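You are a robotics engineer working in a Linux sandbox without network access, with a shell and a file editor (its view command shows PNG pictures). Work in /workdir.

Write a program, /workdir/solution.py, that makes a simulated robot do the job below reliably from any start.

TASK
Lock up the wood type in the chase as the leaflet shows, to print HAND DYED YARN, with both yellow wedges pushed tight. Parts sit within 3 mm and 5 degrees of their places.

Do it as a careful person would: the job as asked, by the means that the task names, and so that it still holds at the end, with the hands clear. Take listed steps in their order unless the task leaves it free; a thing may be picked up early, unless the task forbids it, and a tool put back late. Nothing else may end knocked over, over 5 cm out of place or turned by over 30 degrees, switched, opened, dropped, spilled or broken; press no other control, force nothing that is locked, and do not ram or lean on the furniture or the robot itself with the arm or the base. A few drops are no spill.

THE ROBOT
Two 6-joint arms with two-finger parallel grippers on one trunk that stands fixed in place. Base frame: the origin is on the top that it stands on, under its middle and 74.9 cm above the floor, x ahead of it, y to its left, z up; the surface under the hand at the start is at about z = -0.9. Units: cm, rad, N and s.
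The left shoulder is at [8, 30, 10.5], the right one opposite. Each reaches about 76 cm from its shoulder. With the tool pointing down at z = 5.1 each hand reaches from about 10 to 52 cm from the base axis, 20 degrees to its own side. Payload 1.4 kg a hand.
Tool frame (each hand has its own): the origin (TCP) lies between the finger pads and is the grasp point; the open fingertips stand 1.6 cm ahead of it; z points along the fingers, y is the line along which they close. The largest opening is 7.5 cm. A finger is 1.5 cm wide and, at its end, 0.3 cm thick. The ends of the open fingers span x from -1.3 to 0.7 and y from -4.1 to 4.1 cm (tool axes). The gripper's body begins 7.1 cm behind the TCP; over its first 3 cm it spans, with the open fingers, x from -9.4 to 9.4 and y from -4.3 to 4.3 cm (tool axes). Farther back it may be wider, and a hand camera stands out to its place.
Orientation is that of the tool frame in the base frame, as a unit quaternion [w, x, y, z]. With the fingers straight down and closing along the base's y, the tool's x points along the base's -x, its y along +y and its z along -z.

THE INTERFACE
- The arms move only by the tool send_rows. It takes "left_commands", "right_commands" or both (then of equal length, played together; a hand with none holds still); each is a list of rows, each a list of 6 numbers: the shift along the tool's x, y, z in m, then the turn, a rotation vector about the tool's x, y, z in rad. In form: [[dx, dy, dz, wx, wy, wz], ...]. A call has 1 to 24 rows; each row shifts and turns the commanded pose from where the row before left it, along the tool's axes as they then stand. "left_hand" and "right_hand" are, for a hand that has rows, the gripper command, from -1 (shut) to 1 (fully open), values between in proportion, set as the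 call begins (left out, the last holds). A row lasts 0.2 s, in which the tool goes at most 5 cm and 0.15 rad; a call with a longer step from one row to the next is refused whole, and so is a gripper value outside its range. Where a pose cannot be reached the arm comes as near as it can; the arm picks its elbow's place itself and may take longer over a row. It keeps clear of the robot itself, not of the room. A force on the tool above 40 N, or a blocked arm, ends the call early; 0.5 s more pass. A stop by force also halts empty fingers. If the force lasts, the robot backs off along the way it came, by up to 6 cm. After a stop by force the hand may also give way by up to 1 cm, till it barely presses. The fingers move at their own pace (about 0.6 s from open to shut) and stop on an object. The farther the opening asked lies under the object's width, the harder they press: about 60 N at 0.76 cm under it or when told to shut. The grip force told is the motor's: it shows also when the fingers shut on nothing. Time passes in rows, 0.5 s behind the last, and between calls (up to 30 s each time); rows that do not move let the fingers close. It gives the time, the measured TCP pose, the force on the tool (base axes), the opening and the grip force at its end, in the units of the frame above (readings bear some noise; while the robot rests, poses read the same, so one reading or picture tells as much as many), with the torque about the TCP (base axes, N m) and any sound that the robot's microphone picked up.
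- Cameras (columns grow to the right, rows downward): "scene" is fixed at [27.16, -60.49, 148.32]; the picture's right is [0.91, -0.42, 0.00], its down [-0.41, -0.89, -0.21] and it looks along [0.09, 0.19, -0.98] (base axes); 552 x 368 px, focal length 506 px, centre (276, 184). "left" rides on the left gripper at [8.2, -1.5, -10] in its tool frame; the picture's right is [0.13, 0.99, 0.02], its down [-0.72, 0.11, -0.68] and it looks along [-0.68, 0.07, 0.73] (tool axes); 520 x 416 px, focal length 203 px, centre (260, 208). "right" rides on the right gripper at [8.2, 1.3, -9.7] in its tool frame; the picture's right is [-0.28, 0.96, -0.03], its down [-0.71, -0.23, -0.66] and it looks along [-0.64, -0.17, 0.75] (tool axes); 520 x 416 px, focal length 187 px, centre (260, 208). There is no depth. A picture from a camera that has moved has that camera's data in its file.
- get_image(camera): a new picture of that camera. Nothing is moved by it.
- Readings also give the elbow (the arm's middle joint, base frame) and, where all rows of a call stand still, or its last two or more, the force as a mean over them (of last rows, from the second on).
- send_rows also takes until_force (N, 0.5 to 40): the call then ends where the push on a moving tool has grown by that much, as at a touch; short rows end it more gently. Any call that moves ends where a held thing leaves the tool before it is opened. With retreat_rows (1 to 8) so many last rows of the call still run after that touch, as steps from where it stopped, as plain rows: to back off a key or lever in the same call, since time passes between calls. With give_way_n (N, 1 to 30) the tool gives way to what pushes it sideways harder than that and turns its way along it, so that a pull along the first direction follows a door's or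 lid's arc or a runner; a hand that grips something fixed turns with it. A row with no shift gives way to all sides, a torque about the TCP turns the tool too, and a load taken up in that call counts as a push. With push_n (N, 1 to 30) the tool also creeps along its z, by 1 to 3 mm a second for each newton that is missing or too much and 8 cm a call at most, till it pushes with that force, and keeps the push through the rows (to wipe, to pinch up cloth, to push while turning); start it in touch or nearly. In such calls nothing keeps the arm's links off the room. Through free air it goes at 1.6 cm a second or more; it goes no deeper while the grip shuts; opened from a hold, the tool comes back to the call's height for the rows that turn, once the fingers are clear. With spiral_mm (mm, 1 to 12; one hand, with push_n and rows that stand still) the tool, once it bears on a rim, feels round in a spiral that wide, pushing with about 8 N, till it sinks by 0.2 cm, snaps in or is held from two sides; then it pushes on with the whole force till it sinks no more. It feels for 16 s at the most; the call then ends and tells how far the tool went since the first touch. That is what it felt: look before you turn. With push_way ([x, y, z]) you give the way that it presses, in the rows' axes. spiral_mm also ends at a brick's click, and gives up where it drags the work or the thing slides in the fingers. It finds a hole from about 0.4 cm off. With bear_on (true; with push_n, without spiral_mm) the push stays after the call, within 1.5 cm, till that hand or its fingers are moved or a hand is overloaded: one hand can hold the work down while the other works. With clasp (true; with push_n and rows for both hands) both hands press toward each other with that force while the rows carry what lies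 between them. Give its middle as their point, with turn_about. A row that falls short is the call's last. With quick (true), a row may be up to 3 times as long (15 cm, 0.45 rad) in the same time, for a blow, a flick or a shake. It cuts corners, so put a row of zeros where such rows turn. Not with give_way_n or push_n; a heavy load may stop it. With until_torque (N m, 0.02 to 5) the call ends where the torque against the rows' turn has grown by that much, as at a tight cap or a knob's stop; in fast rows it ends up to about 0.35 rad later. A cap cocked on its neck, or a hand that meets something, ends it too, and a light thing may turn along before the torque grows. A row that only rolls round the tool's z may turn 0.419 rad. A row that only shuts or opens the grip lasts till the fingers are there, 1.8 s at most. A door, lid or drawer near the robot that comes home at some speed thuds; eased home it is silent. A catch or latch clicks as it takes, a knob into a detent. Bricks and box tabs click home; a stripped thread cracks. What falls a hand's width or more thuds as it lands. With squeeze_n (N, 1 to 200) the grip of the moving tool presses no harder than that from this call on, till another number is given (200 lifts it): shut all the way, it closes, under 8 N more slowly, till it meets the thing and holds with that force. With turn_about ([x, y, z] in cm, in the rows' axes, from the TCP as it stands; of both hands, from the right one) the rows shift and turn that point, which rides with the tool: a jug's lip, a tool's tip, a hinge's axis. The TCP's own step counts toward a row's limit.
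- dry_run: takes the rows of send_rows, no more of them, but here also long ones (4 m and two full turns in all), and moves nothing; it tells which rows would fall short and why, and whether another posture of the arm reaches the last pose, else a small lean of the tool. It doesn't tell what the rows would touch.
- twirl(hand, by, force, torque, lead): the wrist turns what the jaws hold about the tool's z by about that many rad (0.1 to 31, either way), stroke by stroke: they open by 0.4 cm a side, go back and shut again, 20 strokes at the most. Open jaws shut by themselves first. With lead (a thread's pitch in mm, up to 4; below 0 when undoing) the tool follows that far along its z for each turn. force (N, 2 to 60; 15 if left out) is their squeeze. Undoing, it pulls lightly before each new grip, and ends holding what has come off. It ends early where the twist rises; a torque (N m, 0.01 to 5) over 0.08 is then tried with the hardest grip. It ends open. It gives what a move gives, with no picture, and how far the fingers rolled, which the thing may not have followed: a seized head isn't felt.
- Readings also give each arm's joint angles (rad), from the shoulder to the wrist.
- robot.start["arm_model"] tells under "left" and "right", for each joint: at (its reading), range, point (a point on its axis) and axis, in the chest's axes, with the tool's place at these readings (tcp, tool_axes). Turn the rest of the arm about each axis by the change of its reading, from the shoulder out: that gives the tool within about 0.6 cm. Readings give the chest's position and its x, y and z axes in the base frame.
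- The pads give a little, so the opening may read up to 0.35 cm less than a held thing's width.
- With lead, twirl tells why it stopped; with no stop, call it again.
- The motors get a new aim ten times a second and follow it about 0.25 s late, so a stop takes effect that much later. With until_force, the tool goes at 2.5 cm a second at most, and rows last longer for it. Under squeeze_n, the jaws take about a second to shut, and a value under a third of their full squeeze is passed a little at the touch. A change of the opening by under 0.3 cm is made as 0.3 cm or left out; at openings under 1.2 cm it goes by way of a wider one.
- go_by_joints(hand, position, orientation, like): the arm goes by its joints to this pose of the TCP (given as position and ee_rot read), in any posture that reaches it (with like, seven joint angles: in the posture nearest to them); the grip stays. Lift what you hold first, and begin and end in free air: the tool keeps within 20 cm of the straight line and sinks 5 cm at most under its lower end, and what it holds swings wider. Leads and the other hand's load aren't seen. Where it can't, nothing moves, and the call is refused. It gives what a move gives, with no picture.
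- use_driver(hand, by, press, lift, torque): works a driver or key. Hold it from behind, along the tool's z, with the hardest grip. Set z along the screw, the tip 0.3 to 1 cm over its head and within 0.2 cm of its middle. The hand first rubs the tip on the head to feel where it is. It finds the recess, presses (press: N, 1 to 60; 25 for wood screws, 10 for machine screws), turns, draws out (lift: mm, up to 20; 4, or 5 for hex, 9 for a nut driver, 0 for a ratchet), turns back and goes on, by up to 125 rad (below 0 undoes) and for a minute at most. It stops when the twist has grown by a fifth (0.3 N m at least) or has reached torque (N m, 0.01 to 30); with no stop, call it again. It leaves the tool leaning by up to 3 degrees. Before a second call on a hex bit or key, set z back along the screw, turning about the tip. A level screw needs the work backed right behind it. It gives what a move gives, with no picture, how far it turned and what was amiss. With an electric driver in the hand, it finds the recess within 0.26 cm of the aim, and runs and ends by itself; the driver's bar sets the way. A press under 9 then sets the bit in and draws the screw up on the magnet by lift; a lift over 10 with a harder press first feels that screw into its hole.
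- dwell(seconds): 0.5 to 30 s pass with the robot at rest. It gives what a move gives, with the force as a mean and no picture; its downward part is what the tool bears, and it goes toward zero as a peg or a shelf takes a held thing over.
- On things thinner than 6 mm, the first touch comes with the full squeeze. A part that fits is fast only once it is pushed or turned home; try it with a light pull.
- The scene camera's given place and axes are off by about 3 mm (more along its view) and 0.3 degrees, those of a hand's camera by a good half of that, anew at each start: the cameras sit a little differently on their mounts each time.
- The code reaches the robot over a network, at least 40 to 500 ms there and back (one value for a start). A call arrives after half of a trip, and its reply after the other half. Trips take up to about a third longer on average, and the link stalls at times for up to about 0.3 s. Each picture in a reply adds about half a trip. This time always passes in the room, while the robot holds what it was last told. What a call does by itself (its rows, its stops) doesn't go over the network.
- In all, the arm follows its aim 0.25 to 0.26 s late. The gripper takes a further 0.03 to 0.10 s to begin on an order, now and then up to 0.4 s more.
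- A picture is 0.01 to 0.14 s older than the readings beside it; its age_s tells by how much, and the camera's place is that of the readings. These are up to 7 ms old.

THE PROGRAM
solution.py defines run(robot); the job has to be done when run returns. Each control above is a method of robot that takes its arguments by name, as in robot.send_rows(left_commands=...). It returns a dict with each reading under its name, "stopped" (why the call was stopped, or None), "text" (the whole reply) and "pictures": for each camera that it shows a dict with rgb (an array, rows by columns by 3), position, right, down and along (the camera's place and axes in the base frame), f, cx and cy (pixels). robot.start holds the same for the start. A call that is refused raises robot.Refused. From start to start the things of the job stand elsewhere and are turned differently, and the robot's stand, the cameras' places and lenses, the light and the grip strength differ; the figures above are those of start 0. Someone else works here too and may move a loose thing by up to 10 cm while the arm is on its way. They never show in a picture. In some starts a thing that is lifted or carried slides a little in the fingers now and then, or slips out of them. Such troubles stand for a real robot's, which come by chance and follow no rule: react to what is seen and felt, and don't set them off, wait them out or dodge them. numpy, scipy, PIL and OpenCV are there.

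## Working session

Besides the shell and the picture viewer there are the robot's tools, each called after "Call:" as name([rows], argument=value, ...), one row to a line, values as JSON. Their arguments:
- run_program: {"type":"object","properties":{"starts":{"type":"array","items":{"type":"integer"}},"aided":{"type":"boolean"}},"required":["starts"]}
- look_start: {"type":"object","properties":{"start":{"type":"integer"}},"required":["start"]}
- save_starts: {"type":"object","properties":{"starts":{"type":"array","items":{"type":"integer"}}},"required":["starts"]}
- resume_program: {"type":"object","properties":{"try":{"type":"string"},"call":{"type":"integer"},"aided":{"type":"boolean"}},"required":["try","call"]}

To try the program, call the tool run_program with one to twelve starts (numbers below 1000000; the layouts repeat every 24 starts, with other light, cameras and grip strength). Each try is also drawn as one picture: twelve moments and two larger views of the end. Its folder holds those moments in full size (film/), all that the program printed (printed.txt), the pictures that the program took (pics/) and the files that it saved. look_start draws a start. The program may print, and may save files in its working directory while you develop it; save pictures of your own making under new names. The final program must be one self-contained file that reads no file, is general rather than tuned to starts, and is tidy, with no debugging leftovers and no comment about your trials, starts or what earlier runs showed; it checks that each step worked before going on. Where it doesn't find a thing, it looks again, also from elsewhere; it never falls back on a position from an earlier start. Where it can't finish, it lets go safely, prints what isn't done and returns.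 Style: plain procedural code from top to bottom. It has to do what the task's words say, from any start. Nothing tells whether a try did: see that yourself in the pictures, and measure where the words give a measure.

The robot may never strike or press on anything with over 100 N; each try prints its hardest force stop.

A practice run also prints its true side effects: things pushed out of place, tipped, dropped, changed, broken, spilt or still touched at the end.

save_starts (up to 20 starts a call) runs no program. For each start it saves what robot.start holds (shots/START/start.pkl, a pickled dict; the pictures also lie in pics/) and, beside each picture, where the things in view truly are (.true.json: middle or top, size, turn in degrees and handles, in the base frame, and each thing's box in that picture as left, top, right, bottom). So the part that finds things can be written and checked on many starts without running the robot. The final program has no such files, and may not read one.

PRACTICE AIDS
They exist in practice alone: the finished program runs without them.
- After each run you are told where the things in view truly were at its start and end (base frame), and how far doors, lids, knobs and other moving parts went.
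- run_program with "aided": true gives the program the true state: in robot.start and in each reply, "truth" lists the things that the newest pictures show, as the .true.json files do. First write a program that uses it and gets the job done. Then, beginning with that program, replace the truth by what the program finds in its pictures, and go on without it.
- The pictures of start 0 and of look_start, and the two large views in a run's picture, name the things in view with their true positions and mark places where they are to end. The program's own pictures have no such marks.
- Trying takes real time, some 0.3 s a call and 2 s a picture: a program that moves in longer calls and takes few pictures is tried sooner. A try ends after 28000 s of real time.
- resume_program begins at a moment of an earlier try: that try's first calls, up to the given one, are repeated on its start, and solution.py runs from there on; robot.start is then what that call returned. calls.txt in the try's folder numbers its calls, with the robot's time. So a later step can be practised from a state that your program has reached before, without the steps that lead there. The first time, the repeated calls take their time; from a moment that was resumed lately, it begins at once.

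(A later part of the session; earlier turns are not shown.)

```bash
cd /workdir && cat src/p7*.py
```

```text
# ---------------------------------------------------------------- finding the leaflet and the chase

def leaflet_pairs(margin):
    """Pairs of points on and beside the leaflet, of which the first is the whiter."""
    panels = [(u, v) for u in (0.135, 0.375, 0.615, 0.855) for v in (0.43, 0.725)] + [(0.255, 0.16), (0.735, 0.16)] * 2
    pairs = [[(u + side, v), (u, v)] for u, v in panels for side in (0.105, -0.105)]
    du, dv = margin / LEAFLET_WIDTH, margin / LEAFLET_HEIGHT
    pairs += [[(t, dv), (t, -dv)] for t in np.linspace(0.05, 0.95, 10)]
    for t in np.linspace(0.05, 0.95, 5):
        pairs += [[(du, t), (-du, t)], [(1 - du, t), (1 + du, t)], [(0.5 + t / 2, 1 - dv), (0.5 + t / 2, 1 + dv)]]
    u, v = np.reshape(pairs, (-1, 2)).T
    return apply(spin(0, -LEAFLET_LEAN), np.c_[(u - 0.5) * LEAFLET_WIDTH, 0 * u, v * LEAFLET_HEIGHT])


def chase_pairs(margin):
    """Pairs of points beside and on the chase, of which the first is the brighter."""
    pairs = []
    for edge in edge_points(rectangle(*OUTSIDE), 2.5, 0, 0, 0, 0):
        pairs += [[edge[:2] + margin * edge[2:4], edge[:2] - depth * edge[2:4]] for depth in (margin, 5)]
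    pairs += [[(x, 10.2), (x + 7 * np.sign(x), 10.2)] for x in (-2.6, -2.2, -1.3, -0.5, 0.5, 1.3, 2.2, 2.6)]
    return np.c_[np.reshape(pairs, (-1, 2)), np.full(2 * len(pairs), 1.3)]


def soften(view):
    return Record(frame=view.frame, f=view.f, centre=view.centre, image=cv2.GaussianBlur(view.image, (0, 0), 1.3))


def pair_scores(views, channel, points, poses):
    """How clearly the pairs differ in one colour, for each pose (x, y, yaw, size)."""
    frames = shift(0, 0, job.x[LEVEL]) @ at_spot(poses) @ scaled(poses[:, 3])
    scores = 0
    for view in views:
        values = sample(view.image, pixels(view, inverse(view.frame) @ frames, points))
        bright, dark = values[:, ::2], values[:, 1::2]
        seen = np.minimum(bright[..., 3], dark[..., 3]) > 0.99
        scores = scores + (seen * np.tanh((bright[..., channel] - dark[..., channel]) / 0.35)).mean(1)
    return scores


def refine_pose(views, channel, pairs, starts, margin):
    """Climbs from each start to the pose at which the pairs differ most, and returns the best."""
    found = []
    for pose in starts:
        for step in (1, 1, 0.6, 0.6, 0.3, 0.3, 0.15, 0.1):
            poses = pose + lattice(*[[-1, 0, 1]] * 4) * [1, 1, 0.05, 0.04] * step
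            poses[:, 3] = np.clip(poses[:, 3], 0.88, 1.14)
            scores = pair_scores(views, channel, pairs(max(margin, step)), poses)
            pose = poses[scores.argmax()]
        found.append((scores.max(), pose))
    return max(found, key=lambda entry: entry[0])[1]


def seek_pose(views, channel, pairs, middle, reach):
    best = []
    for yaw in np.radians(np.arange(0, 360, 7.5)):
        poses = lattice(middle[0] + spread(reach[0], 2), middle[1] + spread(reach[1], 2), [yaw], [1])
        scores = pair_scores(views, channel, pairs(1.3), poses)
        best.append((scores.max(), poses[scores.argmax()]))
    best.sort(key=lambda entry: -entry[0])
    return refine_pose(views, channel, pairs, [pose for _, pose in best[:10]], 0.5)


FEET = [rectangle(7.4, 20.4) + [6, 30], rectangle(7.4, 20.4) + [6, -30], rectangle(9, 9)]


def set_fixtures(margin):
    """The solids that stay where they are: the leaflet with its prop, and the robot's feet."""
    width, height = LEAFLET_WIDTH * job.leaflet[3] + 3 * margin, LEAFLET_HEIGHT * job.leaflet[3] + 2 * margin
    depth = height * np.sin(LEAFLET_LEAN) + 1
    board = prism(rectangle(width, depth) + [0, depth / 2], -1, height * np.cos(LEAFLET_LEAN))
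    board[0] = [0, -np.cos(LEAFLET_LEAN), np.sin(LEAFLET_LEAN), -margin]
    feet = [prism(foot, -1, 2.1) for foot in FEET]
    job.fixtures = np.array([board @ inverse(shift(0, 0, job.x[LEVEL]) @ at_spot(job.leaflet))] + feet)


# ---------------------------------------------------------------- finding the parts

def mosaic(views, top):
    """The edges and colours of several views on one level plane, and the frame of its first pixel."""
    nadirs = np.round(apply(inverse(table_frame()), np.array([view.frame[:3, 3] for view in views]))[:, :2]).astype(int)
    corner, side = nadirs.min(0) - 30, 60 * GRAIN + 1
    total = np.zeros((*(np.ptp(nadirs, axis=0)[::-1] * GRAIN + side), 6), np.float32)
    aside = np.linspace(-30, 30, side) ** 2
    for view, nadir in zip(views, nadirs):
        flat = flatten(view, table_frame() @ shift(*nadir), top, 30)
        height = flat.eye[2] - top
        weight = np.clip((view.f * height / (height ** 2 + aside + aside[:, None]) - 2.7) / 4, 0, 1)
        column, row = (nadir - nadirs.min(0)) * GRAIN
        total[row:row + side, column:column + side] += np.dstack([flat.field[..., 2:], flat.image]) * flat.free * weight[..., None]
    return total[..., :2] / (total[..., 5:] + 0.03), total[..., 2:5] / (total[..., 5:] + 1e-6), table_frame() @ shift(*corner)


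def proposals(field, bonus, shapes):
    """The spots in a mosaic at which the top face of one of the shapes fits, best first."""
    radius = max(length(shape.outline).max() for shape in shapes)
    half = int(radius * GRAIN) + 1
    field = cv2.GaussianBlur(field, (0, 0), 0.8)
    best, best_yaw = np.zeros((2, field.shape[0] - 2 * half, field.shape[1] - 2 * half), np.float32)
    for shape in shapes:
        edges = shape.edges[shape.edges[:, 5] > 0]
        for yaw in np.linspace(0, shape.period, int(shape.period * radius / 0.55), endpoint=False):
            points, normals = (edges[:, [0, 2]] + 1j * edges[:, [1, 3]]).T * np.exp(1j * yaw)
            kernel = np.zeros((2 * half + 1, 2 * half + 1, 2), np.float32)
            np.add.at(kernel, tuple(np.round(np.array([points.imag, points.real]) * GRAIN + half).astype(int)),
                      np.c_[(normals ** 2).real, (normals ** 2).imag] / len(edges))
            scores = cv2.matchTemplate(field, kernel, cv2.TM_CCORR)
            best_yaw[scores > best] = yaw
            best = np.maximum(best, scores)
    best += bonus[half:-half, half:-half] * (best > 0.05)
    rows, columns = np.nonzero((best == cv2.dilate(best, np.ones((21, 21)))) & (best > 0.14))
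    spots = np.c_[(columns + half) / GRAIN, (rows + half) / GRAIN, best_yaw[rows, columns]]
    return spots[np.argsort(-best[rows, columns])]


def mean_colour(view, to_camera, points):
    values = sample(view.image, pixels(view, to_camera, points))
    return values[:, 3] @ values[:, :3] / (values[:, 3].sum() + 1e-9)


def tint_misfit(kind, colour, around):
    low, high = TINTS.get(kind.split()[0], (-9, 9))
    tint = np.r_[colour[0], -np.diff(colour), (colour - around) @ [[1, 1], [0, 0], [0, -1]]]
    return min(0.7 * abs(tint - np.clip(tint, low, high)).sum(), 0.08 if colour[1] > -0.1 else 0.25)


def close_ups(views, frame, shape):
    """The views that show the surroundings of a frame, flattened, latest first."""
    flats = []
    for view in views[::-1]:
        grain = sharpness(view, frame)
        if grain > 3 and sample(view.image, pixels(view, inverse(view.frame) @ frame, shape.face))[:, 3].mean() > 0.45:
            flat = flatten(view, frame, shape.top, abs(shape.outline).max(0) + 5)
            flat.view, flat.weight = view, min(grain / 4 - 0.6, 1.3)
            flats.append(flat)
    return flats[:3] + sorted(flats[3:], key=lambda flat: -flat.weight)[:4]


def evidence(flats, kind, spot):
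    """How well the close-ups show a part near a spot. The latest alone may decide, as it may be new there."""
    shape, frame, results = SHAPES[kind], flats[0].frame, []
    ring = np.c_[shape.edges[:, :2] + 2 * shape.edges[:, 2:4], np.ones(len(shape.edges))]
    for flat in flats:
        found, score, share = best_match(flat, shape, spot[None], edges_in_view(flat.view, shape, frame @ at_spot(spot))[1])
        to_camera = inverse(flat.view.frame) @ frame @ at_spot(found)
        results.append([max(2 * share - 0.9, 0) * flat.weight, score, *found,
                        *mean_colour(flat.view, to_camera, shape.face), *mean_colour(flat.view, to_camera, ring)])
    weights, values = np.array(results)[:, 0] + 1e-9, np.array(results)[:, 1:]
    latest = np.clip(2.2 - np.cumsum(weights) + weights, 0, weights)
    if latest @ values[:, 0] / 2.2 - 0.15 > weights @ values[:, 0] / weights.sum():
        weights = latest
    mean = weights @ values / weights.sum()
    return Record(kind=kind, spot=spot_of(frame @ at_spot(mean[1:4])), weight=weights.sum(),
                  score=mean[0] * weights.sum() / (weights.sum() + 0.05) - tint_misfit(kind, mean[4:7], mean[7:]))


def identify(flats, kinds):
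    """Which of the kinds the close-ups show best, and by how much it leads the next kind or way round."""
    guesses = []
    for kind in kinds:
        shape = SHAPES[kind]
        radius = length(shape.outline).max()
        for turn in np.arange(0, shape.period - 1, np.pi if radius > 4 else np.pi / 2):
            spots = lattice(spread(0.24 * radius, 0.33), spread(0.6, 0.33), turn + spread(0.9 / radius, 0.46 / radius))
            total = sum(flat.weight * np.multiply(*match_scores(flat, shape, spots)) for flat in flats)
            guesses.append((total.max(), kind, spots[total.argmax()]))
    guesses.sort(key=lambda guess: -guess[0])
    best, second, *_ = sorted((evidence(flats, kind, spot) for _, kind, spot in guesses[:4]), key=lambda find: -find.score)
    best.lead, best.outline = best.score - second.score, footprint(best.kind, best.spot)
    return best


def footprint(kind, spot, margin=0):
    outline = SHAPES[kind].outline * job.x[SIZE]
    outline = outline + margin * (outward(outline) + np.roll(outward(outline), 1, 0))
    return apply(at_spot(spot), np.c_[outline, np.zeros(4)])[:, :2].astype(np.float32)


def overlap(first, second, share=0.2):
    return cv2.intersectConvexConvex(first, second)[0] > share * min(cv2.contourArea(first), cv2.contourArea(second))


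def discover(views, kinds, known):
    """The parts of these kinds that the views show beside the known things, best first."""
    field, colours, frame = mosaic(views, np.mean([SHAPES[kind].top for kind in kinds]))
    warmth = cv2.GaussianBlur(colours[..., 1] - colours[..., 2], (0, 0), 0.6 * GRAIN)
    bonus = np.clip(cv2.morphologyEx(warmth, cv2.MORPH_TOPHAT, np.ones((6 * GRAIN, 6 * GRAIN))) - 0.04, 0, 0.13) * ("wedge" in kinds)
    taken = [footprint(thing.kind, job.x[thing.slot[:3]]) for thing in known] + [np.float32(foot) for foot in FEET]
    frames = frame @ at_spot(proposals(field, bonus, [SHAPES[kind] for kind in kinds])[:300])
    frames = [near for near in frames[distance_to(job.fixtures[0], frames[:, :3, 3]) > -0.5]
              if not any(overlap(footprint(kinds[0], spot_of(near)), other) for other in taken)]
    finds = [identify(flats, kinds) for near in frames[:min(8 + 2 * len(views), 45)]
             if (flats := close_ups(views, near, SHAPES[kinds[0]]))]
    kept = []
    for find in sorted(finds, key=lambda find: -find.score):
        if not any(overlap(find.outline, other) for other in taken):
            # the shadow or the side of another thing can pass for a part
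            find.score -= 0.1 * any(overlap(footprint(find.kind, find.spot, 0.5), other, 0.01) for other in taken)
            taken += [find.outline] * int(find.score > 0.4)
            kept.append(find)
    return sorted(kept, key=lambda find: -find.score)


def discover_letters(view):
    """Adds the letters that a view shows for the first time, or more clearly as another letter."""
    sure = [thing for thing in job.things if thing.kind not in GLYPHS or thing.seen == job.looks and thing.score > 0.6]
    matches = []
    for find in discover([view], list(GLYPHS), sure):
        rivals = [thing for thing in job.things if overlap(find.outline, footprint(thing.kind, job.x[thing.slot[:3]]))]
        if find.score > 0.48 and all(find.score > thing.score + 0.02 for thing in rivals):
            for thing in rivals:
                forget(thing)
            thing = new_thing(find.kind, find.spot, 4, find.score)
            matches.append((thing, shape_frame(thing)))
    view.frame = None
    correct(view, matches)
    view.frame = camera_frame(view)


def go_over(views):
    """Learns from views once more, with what is known by now."""
    now = [arm.q for arm in job.arms]
    for view in views:
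        note_joints(view.arm, view.q)
        view.frame = None
        take_in(view)
    for arm, q in zip(job.arms, now):
        note_joints(arm, q)


def lacking(kind):
    return NEEDED.count(kind) - sum(thing.kind == kind for thing in job.things)


def take_stock(views, families=FAMILIES):
    """Adds the things that the views show beside the known ones. Returns the finds that want a closer look."""
    doubtful = []
    for kinds in families:
        for find in discover(views, kinds, job.things):
            wanted = lacking(find.kind) > 0
            sure = find.score > 0.52 and find.weight > 1.2 and find.lead > 0.04
            if find.score > (0.45 if wanted else 0.55 if find.kind in NEEDED else 0.42) and find.weight > 0.4:
                new_thing(find.kind, find.spot, 0.3, find.score)
                doubtful += [find] * (not sure and find.kind in NEEDED + ["O"])
            elif wanted and find.score > 0.3:
                doubtful += [find] * (sum(other.kind == find.kind for other in doubtful) < 2)
    return [find for find in doubtful if find.score > 0.45 or lacking(find.kind) > 0]


# ---------------------------------------------------------------- looking about

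def random_postures():
    """Postures with the hand a little above the parts, to look from or to go by."""
    q = job.chance.uniform([-2.5, -0.6, 0.55, -1.3, -0.7, -1.95], [2.5, 1.5, 2.7, 0.45, 0.7, 1.95], (40000, 6))
    q[:, 3] += np.pi - q[:, 1] - q[:, 2]
    height = links(job.arms[0], q)[3][:, 2, 3]
    return q[(slack(q) > 0.05) & (height > 9) & (height < 28)]


def view_quality(arm, postures, points):
    """From 0 to about 1.5: how well the arm's camera would show each point from each posture."""
    cameras = true_links(arm, postures, job.x)[3] @ arm.mount
    free = sample(arm.window, pixels(arm.lens, inverse(cameras), points))[..., 0]
    rays = cameras[:, None, :3, 3] - points
    grain = arm.lens.f * rays[..., 2] / (rays ** 2).sum(-1)
    return free * np.interp(grain, [3.5, 7, 12], [0, 1, 1.5])


def look_from_best(choices):
    """Goes to the best posture that has a clear way and looks. choices holds (arm, postures, their worth)."""
    ranked = []
    for arm, postures, worth in choices:
        worth = worth * (arm.side * postures[:, 0] > -1.5) * (1 if arm.at_work else 0.6) / (1 + 0.08 * length(postures - arm.q))
        best = np.argsort(-worth)[:150]
        points, radii = arm_balls(arm, true_links(arm, postures[best], job.x), 7.5)
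        safe = (clearance(arm, postures[best], 7.5) > 2.5) & ((points[..., 2] - radii).min(1) > job.x[LEVEL] + 6.5)
        ranked += [(worth[i], arm, postures[i]) for i in best[safe] if worth[i] > 0]
    for _, arm, posture in sorted(ranked, key=lambda entry: -entry[0])[:18:3]:
        try:
            travel(arm, posture, 7.5)
            return look(arm)
        except Trouble as trouble:
            note("look failed", trouble)
            recover(arm)
    return None


def look_closely(spot, views=()):
    """A close view of a spot, if there is one, from another side than the given views."""
    target = np.r_[spot[:2], job.x[LEVEL] + 2]
    earlier = np.reshape([view.frame[:3, 3] for view in views], (-1, 3))
    choices = []
    for arm in job.arms:
        eyes = (links(arm, job.postures)[3] @ arm.mount)[:, :3, 3]
        quality = view_quality(arm, job.postures, target + lattice([-3, 0, 3], [-3, 0, 3], [0])).mean(1)
        steep = unit(eyes - target)[:, 2]
        choices.append((arm, job.postures, quality * steep * cdist(eyes, earlier).min(1, initial=8)))
    return look_from_best(choices)


def sweep(middle, radius):
    """Yields view after view of the table round a middle, each of what is least seen so far. Places at which the
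    scene camera shows something come first."""
    scene = new_view(job.robot.get_image(camera="scene")["pictures"]["scene"], None)
    colours = scene.image[..., :3]
    busy = length(cv2.GaussianBlur(colours, (0, 0), 1.5) - cv2.GaussianBlur(colours, (0, 0), 5))
    ground = lattice(spread(radius, radius / 14), spread(radius, radius / 14), [0])
    ground = ground[length(ground) <= radius] + [*middle, job.x[LEVEL] + 2]
    behind = (apply(inverse(at_spot(job.leaflet)), ground)[:, 1] > 0) & (distance_to(job.fixtures[0], ground) < 1)
    ground = ground[~behind & (cdist(ground[:, :2], [arm.base[:2, 3] for arm in job.arms]).min(1) < 80)]
    busy = sample(cv2.dilate(busy, np.ones((15, 15)))[..., None], pixels(scene, inverse(scene.frame), ground))[:, 0]
    unseen = np.interp(busy, [0.1, 0.25], [0.15, 1]) / (1 + (length(ground[:, :2] - middle) / (0.85 * radius)) ** 8)
    options = []
    for arm in job.arms:
        postures = job.postures[length(links(arm, job.postures)[3][:, :2, 3] - middle) < 45][:3500]
        options.append((arm, postures, view_quality(arm, postures, ground).clip(0, 1)))
    while view := look_from_best([(arm, postures, quality @ unseen) for arm, postures, quality in options]):
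        unseen = unseen * (1 - 0.8 * view_quality(view.arm, view.q[None], ground)[0].clip(0, 1))
        yield view


def begin(robot):
    job.robot, job.chance, job.looks = robot, np.random.default_rng(0), 0
    job.x, job.cov, job.things = np.zeros(0), np.zeros((0, 0)), []
    new_states([-0.45, 1], [0.5, 0.05])
    job.arms = [new_arm("left", 1, robot.start), new_arm("right", -1, robot.start)]
    job.postures = random_postures()
    for arm in job.arms:
        arm.lens = new_view(robot.start["pictures"][arm.name], arm)
        arm.window = cv2.erode(arm.lens.image[..., 3], np.ones((31, 31)), borderValue=0)[..., None]


def find_chase(views, middle, reach):
    pose = seek_pose(views, 0, chase_pairs, middle, (reach, reach))
    return refine_pose(views, 0, chase_pairs, [pose + [0, 0, k * np.pi / 2, 0] for k in range(4)], 0.5)


def survey():
    """Finds the leaflet, so as to keep clear of it, then the chase and the parts."""
    scenes = [soften(new_view(job.robot.start["pictures"]["scene"], None))]
    job.leaflet = seek_pose(scenes, 2, leaflet_pairs, (48, 0), (42, 74))
    set_fixtures(2)
    for arm in job.arms:
        park(arm)
    scenes.append(soften(new_view(job.robot.get_image(camera="scene")["pictures"]["scene"], None)))
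    job.leaflet = seek_pose(scenes, 2, leaflet_pairs, (48, 0), (42, 74))
    set_fixtures(2)
    middle = find_chase(scenes, (at_spot(job.leaflet) @ shift(0, -20))[:2, 3], 20)[:2]
    note("leaflet", job.leaflet, "chase", middle)
    views, round_trip = [], sweep(middle, 55)
    for view in islice(round_trip, 20):
        views.append(view)
        discover_letters(view)
    for arm in job.arms:
        sight_fingers(arm, [arm.lens] + [view for view in views if view.arm is arm])
    go_over(views)
    soft = [soften(view) for view in views]
    job.leaflet = refine_pose(soft + scenes, 2, leaflet_pairs, [job.leaflet], 0.4)
    set_fixtures(0.5)
    job.chase = new_thing("chase", find_chase(soft[:10] + scenes, middle, 14)[:3], 0.3)
    note("leaflet", job.leaflet, "chase", job.x[job.chase.slot[:3]], job.x[:2])
    checked = []
    for attempt in range(5):
        for thing in job.things:
            if thing is not job.chase:
                forget(thing)
        doubtful = [find for find in take_stock(views) if all(length((find.spot - spot)[:2]) > 3 for spot in checked)]
        note("stock", len(views), [k for k in set(NEEDED) if lacking(k)], [(f.kind, f.spot[:2].round(), round(f.score, 2), round(f.weight, 1), round(f.lead, 2)) for f in doubtful])
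        complete = all(lacking(kind) <= 0 for kind in NEEDED)
        go_over(views[-20:])
        if complete and not doubtful or attempt == 4:
            break
        for find in doubtful[:5]:
            checked.append(find.spot)
            for _ in range(2):
                views += filter(None, [look_closely(find.spot, views)])
        views += islice(round_trip, 0 if complete else 6)
    note("things", *[f"{t.kind}:{t.score:.2f}" for t in job.things])
```

```bash
cd /workdir && cat src/p8*.py
```

```text
# ---------------------------------------------------------------- planning how to carry a part

HOVER = 4.5


def in_chase(spot):
    """The frame on the chase's floor for a spot given in the chase, at nominal size."""
    size = job.x[SIZE]
    return thing_frame(job.chase) @ shift(0, 0, FLOOR * size) @ at_spot(np.multiply(spot, [size, size, 1]))


def grip_widths(thing, holds):
    """How wide a part is between the fingers. A hold is the tool's frame in the part's."""
    outline = thing.shape.outline * job.x[SIZE]
    across = np.interp(holds[..., 0, 3] - 0.3, outline[:2, 0], (outline[:1:-1] - outline[:2])[:, 1])
    return np.where(abs(holds[..., 0, 1]) > 0.7, np.ptp(outline[:, 0]), across)


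def ways_to_hold(thing):
    """The holds for a part and how awkward each is."""
    outline = thing.shape.outline * job.x[SIZE]
    stick = thing.kind in FAMILIES[1]
    yaw, along, tilt, lean = lattice(np.arange(0, 6, np.pi if stick else np.pi / 2),
                                     spread(4, 1) * 0.22 * outline.max() if stick else [-0.6, -0.2, 0, 0.6],
                                     np.arange(-4, 7) * 0.12, [0, 0.1, -0.1, 0.22, -0.22, 0.36, -0.36, 0.5, -0.5]).T
    spine = (outline[:2] + outline[:1:-1]) / 2
    axis = at_spot([*spine.mean(0), np.arctan2(*(spine[1] - spine[0])[::-1])])
    holds = axis @ spin(2, yaw) @ shift(along) @ spin(0, lean) @ DOWN @ spin(1, -tilt) @ shift(0, 0, -0.9)
    tips = 0.85 if thing.kind == "wedge" else 0.6
    holds[:, 2, 3] += (tips + 0.65 * np.cos(tilt) * np.cos(lean) + 0.45 * abs(np.sin(tilt))
                       + abs(np.sin(lean)) * (grip_widths(thing, holds) / 2 + 0.4))
    costs = 3 * tilt ** 2 + 8 * abs(lean) + (0.06 if stick else 0.8) * along ** 2
    deep = holds[:, 2, 3] + 1.5 * holds[:, 2, 2] + abs(np.sin(lean)) * grip_widths(thing, holds) / 2 < thing.shape.top * job.x[SIZE] - 0.2
    return holds[deep], costs[deep]


def strain(arm, thing, tools, gaps):
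    """How awkward it is to bring the open fingers down round a part to each tool frame; infinite if impossible."""
    q = joints_for(arm, tools)
    costs = np.full(len(q), np.inf)
    gaps = np.round(np.broadcast_to(gaps, len(q)) * 5) / 5
    for gap in np.unique(gaps[slack(q) > 0.03]):
        chosen = (slack(q) > 0.03) & (gaps == gap)
        above = reachable(arm, shift(0, 0, HOVER) @ tools[chosen])
        room = np.minimum(clearance(arm, q[chosen], gap, [thing]), clearance(arm, np.nan_to_num(above), gap, [thing]))
        costs[chosen] = np.where((room > 0.1) & (slack(above) > 0), np.interp(room, [0.1, 0.3, 0.55], [6, 1.5, 0]), np.inf)
    return costs + np.interp(slack(q), [0.03, 0.1, 0.25], [2, 0.5, 0])


def landing(step, thing, holds):
    """For each hold, the frames by which the part goes down near its place, with room for the fingers."""
    none = np.zeros(len(holds))
    if thing.kind == "wedge":
        wall = np.sign(wrap(step.spot[2], np.pi / 2))
        back = spin(2, none - wall * HALF_TAPER) @ shift(-6.2, -0.5 * wall) @ spin(2, wall * HALF_TAPER)
        moves = [shift(0, 0, 0.4) @ back, shift(0, 0, -0.15) @ back]
    elif "taper" in thing.kind:
        away = 1 if thing.kind == "dark taper" else -1
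        corner = shift(*thing.shape.outline[0 if away > 0 else 3] * job.x[SIZE])
        swung = corner @ spin(2, away * 0.95 / (holds[:, 0, 3] - corner[0, 3])) @ inverse(corner)
        moves = [shift(x, away * y, z) @ swung for x, y, z in
                 ((0.9, 0.6, 1.65), (0.9, -0.1, 1.65), (0.9, 0.05, 0.25), (-0.1, 0.1, 0.15), (0, 0.1, -0.15))]
    else:
        crosswise = abs(holds[:, 0, 1]) > 0.7
        moves = [shift(np.where(crosswise, 1.3, free), -np.where(crosswise, free, 1.3), z)
                 for free, z in ((0.55, 0.4), (-0.25, 0.15), (-0.15, -0.15))]
    return in_chase(step.spot) @ np.stack(moves, 1)


def ways_round(thing, holds):
    """The holds, and for a part that is the same both ways round, those with the part turned."""
    return spin(2, np.arange(0, 6, thing.shape.period))[:, None] @ holds


def placing_strain(arm, step, thing, holds):
    frames = landing(step, thing, holds)
    rest = frames[:, 2 if "taper" in thing.kind else 0]
    rest[:, 2, 3] = in_chase(step.spot)[2, 3]
    costs = strain(arm, thing, rest @ holds, grip_widths(thing, holds) + release_room(thing))
    suited = abs(holds[:, 2, 1]) < 0.17
    if thing.kind == "wedge":
        suited &= abs(holds[:, 0, 1]) > 0.7
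    if thing.kind in FAMILIES[1]:
        suited &= abs(holds[:, 0, 3] - 1.4 * ("taper" in thing.kind)) < (2.6 if "taper" in thing.kind else 3.6)
    return np.where(suited, costs, np.inf)


def release_room(thing):
    return 0.5 if "taper" in thing.kind else 0.8


def free_frames(thing):
    """Frames on the bare table, among the other things, at which a part can be put down, and their costs."""
    size = job.x[SIZE]
    corners = cv2.convexHull(np.float32(job.ground))
    spots = job.chance.uniform([*np.min(job.ground, 0), -np.pi], [*np.max(job.ground, 0), np.pi], (5000, 3))
    spots = spots[[cv2.pointPolygonTest(corners, spot[:2], True) > length(thing.shape.outline).max() - 2 for spot in spots]]
    frames = shift(0, 0, job.x[LEVEL]) @ at_spot(spots)
    rim = np.c_[thing.shape.edges[::3, :2] * size, np.full(len(thing.shape.edges[::3]), 1.6)]
    frames = frames[room_around(apply(frames, rim), 0, [thing]).min(1) > 1.55]
    aside = abs(spot_of(inverse(shape_frame(job.chase)) @ frames)[:, :2]) - OUTSIDE / 2
    frames = frames[aside.max(1) > 0][:350]
    return frames, 0.03 * (length(frames[:, :2, 3] - thing_frame(thing)[:2, 3]) + length(frames[:, :2, 3] - job.x[job.chase.slot[:2]]))


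def best_of_each_way(holds, costs):
    """The cheapest hold for each way that the hand can face."""
    facing = np.round(np.arctan2(holds[:, 1, 1], holds[:, 0, 1]) / (np.pi / 2)) % 4
    best = [np.where(facing == way, costs, np.inf).argmin() for way in np.unique(facing[np.isfinite(costs)])]
    return [(holds[i], costs[i]) for i in best]


def onward_costs(step, thing, frames):
    """What it would cost to get a part into its place from each of the frames."""
    holds, awkward = ways_to_hold(thing)
    holds, awkward = holds[awkward < 1.2], awkward[awkward < 1.2]
    onward = 12 + 0.3 * length(frames[:, :2, 3] - job.x[job.chase.slot[:2]])
    for arm in job.arms:
        for hold, cost in best_of_each_way(holds, awkward + placing_strain(arm, step, thing, holds)):
            for turned in ways_round(thing, hold)[:, 0]:
                onward = np.minimum(onward, cost + strain(arm, thing, frames @ turned, grip_widths(thing, hold) + 1.5))
    return onward


def plan_pick(step, thing):
    """The cost, arm and hold for taking a part to its place, or first to where it is easier to take."""
    holds, awkward = ways_to_hold(thing)
    picks, plans = [], []
    for arm in job.arms:
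        costs = awkward + strain(arm, thing, thing_frame(thing) @ holds, grip_widths(thing, holds) + 1.5)
        for failed in job.failed:
            costs += 4 * np.exp(-abs((thing_frame(thing) @ holds - failed) * [1, 1, 1, 0.3]).sum((1, 2)) / 2)
        picks += [(arm, hold, cost) for hold, cost in best_of_each_way(holds, costs)]
        fair = np.flatnonzero(costs < 8)
        for turned in ways_round(thing, holds[fair]) if len(fair) else []:
            total = costs[fair] + 0.7 * awkward[fair] + placing_strain(arm, step, thing, turned) + 0.3 * (not arm.at_work)
            plans.append((total.min(), arm, holds[fair[total.argmin()]]))
    if all(cost > 4.5 for cost, _, _ in plans):
        frames, costs = free_frames(thing)
        costs = costs + onward_costs(step, thing, frames)
        for arm, hold, cost in picks:
            total = cost + 2 + costs + strain(arm, thing, frames @ hold, grip_widths(thing, hold) + 1.5)
            plans.append((total.min(initial=np.inf), arm, hold))
    return min(plans, key=lambda plan: plan[0], default=(np.inf, None, None))


# ---------------------------------------------------------------- taking up and setting down

def hold_of(thing):
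    return inverse(thing_frame(thing)) @ tool_frame(thing.holder)


def rise(arm, height):
    glide(arm, shift(0, 0, height) @ tool_frame(arm), 1.0, within=np.inf)


def seen_from_here(arm, thing):
    look(arm)
    return thing.seen == job.looks


def descend(arm, tool, within):
    """Goes down to a tool frame through what should be free air."""
    left = glide(arm, tool, within=within)
    note("descend", left)
    if left[2] < -0.45:
        job.failed.append(tool)
        raise Trouble("something is in the way down")


def take_up(arm, thing, hold):
    width, planned = grip_widths(thing, hold), thing_frame(thing) @ hold
    travel(arm, reachable(arm, shift(0, 0, HOVER) @ planned), width + 1.5)
    for height in (2.2, 0):
        if not seen_from_here(arm, thing) and height:
            job.failed.append(planned)
            thing.misses = 9
            raise Trouble(f"the {thing.kind} is not where it was")
        tool = thing_frame(thing) @ hold
        if length((tool - planned)[:3, 3]) > 1.2 or length((tool - planned)[:3, 1]) > 0.2:
            raise Trouble(f"the {thing.kind} has moved")
        descend(arm, shift(0, 0, height) @ tool, 0.2)
    send(arm, [arm.aim] * 5, 0, squeeze_n=35)
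    note("grip", thing.kind, float(width), arm.gap)
    if not -0.55 < arm.gap - width < 0.35 + 2 * abs(hold[2, 1]):
        job.failed.append(planned)
        set_gap(arm, max(arm.gap, width) + 1)
        loosen(thing, 0.7, 0.2)
        raise Trouble(f"the fingers have missed the {thing.kind}")
    reached = inverse(thing_frame(thing)) @ tool_frame(arm)
    closing = unit(hold[:3, 1] * [1, 1, 0])
    settled = hold @ spin(1, np.arcsin(hold[:3, 0] @ reached[:3, 2]))
    settled[:3, 3] = reached[:3, 3] - closing * (closing @ (reached - hold)[:3, 3])
    arm.held, thing.holder, thing.grip = thing, arm, inverse(settled)
    job.x[thing.slot] = 0
    free = 0.6 if thing.kind in FAMILIES[1] else 0.25
    reset_doubt(thing, [*(0.08 + free * abs(closing[1::-1])), 0.06, 0.12, *[0.03 + abs(hold[2, 1]) / 2] * 2])
    rise(arm, HOVER)


def let_go(thing):
    """Counts a held part as lying under the hand."""
    frame = thing_frame(thing)
    inside = (abs(spot_of(inverse(shape_frame(job.chase)) @ frame)[:2]) < INSIDE / 2).all()
    job.x[thing.slot] = [*spot_of(frame), FLOOR * job.x[SIZE] * inside, 0, 0]
    reset_doubt(thing, [0.3, 0.3, 0.3 / length(thing.shape.outline).max(), 0, 0, 0])
    thing.holder.held = thing.holder = None


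def set_down(thing, way_down, room):
    """Sets a held part down. way_down gives the part's frames for a hold; room is how far the fingers open."""
    arm = thing.holder

    def tools(height=None):
        frames = way_down(hold_of(thing))
        if height is not None:
            frames[:, 2, 3] = frames[-1, 2, 3] + height
        return frames @ hold_of(thing)

    travel(arm, reachable(arm, tools(HOVER)[0]))
    for _ in range(2):
        look(arm)
        note("in hand", thing.seen == job.looks, thing.score, job.x[thing.slot])
        descend(arm, tools(2.9)[0], 0.15)
    first, *rest = tools()
    descend(arm, first, 0.2)
    for tool in rest:
        left = glide(arm, tool, 0.4)
        note("touch", left)
        if left[2] < -0.75:
            job.failed.append(tool)
            raise Trouble(f"the {thing.kind} does not go down")
    send(arm, [arm.q] * 2)
    set_gap(arm, max(arm.gap, grip_widths(thing, hold_of(thing))) + room)
    let_go(thing)
    rise(arm, HOVER)


def deliver(step, thing):
    """Sets a held part down by its place if this hold allows it, or else where a better hold can be had."""
    arm = thing.holder
    holds = ways_round(thing, hold_of(thing))[:, 0]
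    costs = placing_strain(arm, step, thing, holds)
    note("deliver", costs)
    if costs.min() < 4.5 and step.landings % 3 < 2:
        step.landings += 1
        turn = spin(2, np.pi * costs.argmin())
        set_down(thing, lambda hold: landing(step, thing, turn @ hold[None])[0] @ turn, release_room(thing))
        return
    step.landings = 0
    frames, costs = free_frames(thing)
    costs = costs + onward_costs(step, thing, frames) + strain(arm, thing, frames @ holds[0], arm.gap + 1.5)
    if not np.isfinite(costs).any():
        raise Trouble(f"there is nowhere to put the {thing.kind} down")
    note("relay", spot_of(frames[costs.argmin()]), costs.min())
    set_down(thing, lambda hold: shift(0, 0, [0.5, -0.15]) @ frames[costs.argmin()], 1.5)
```

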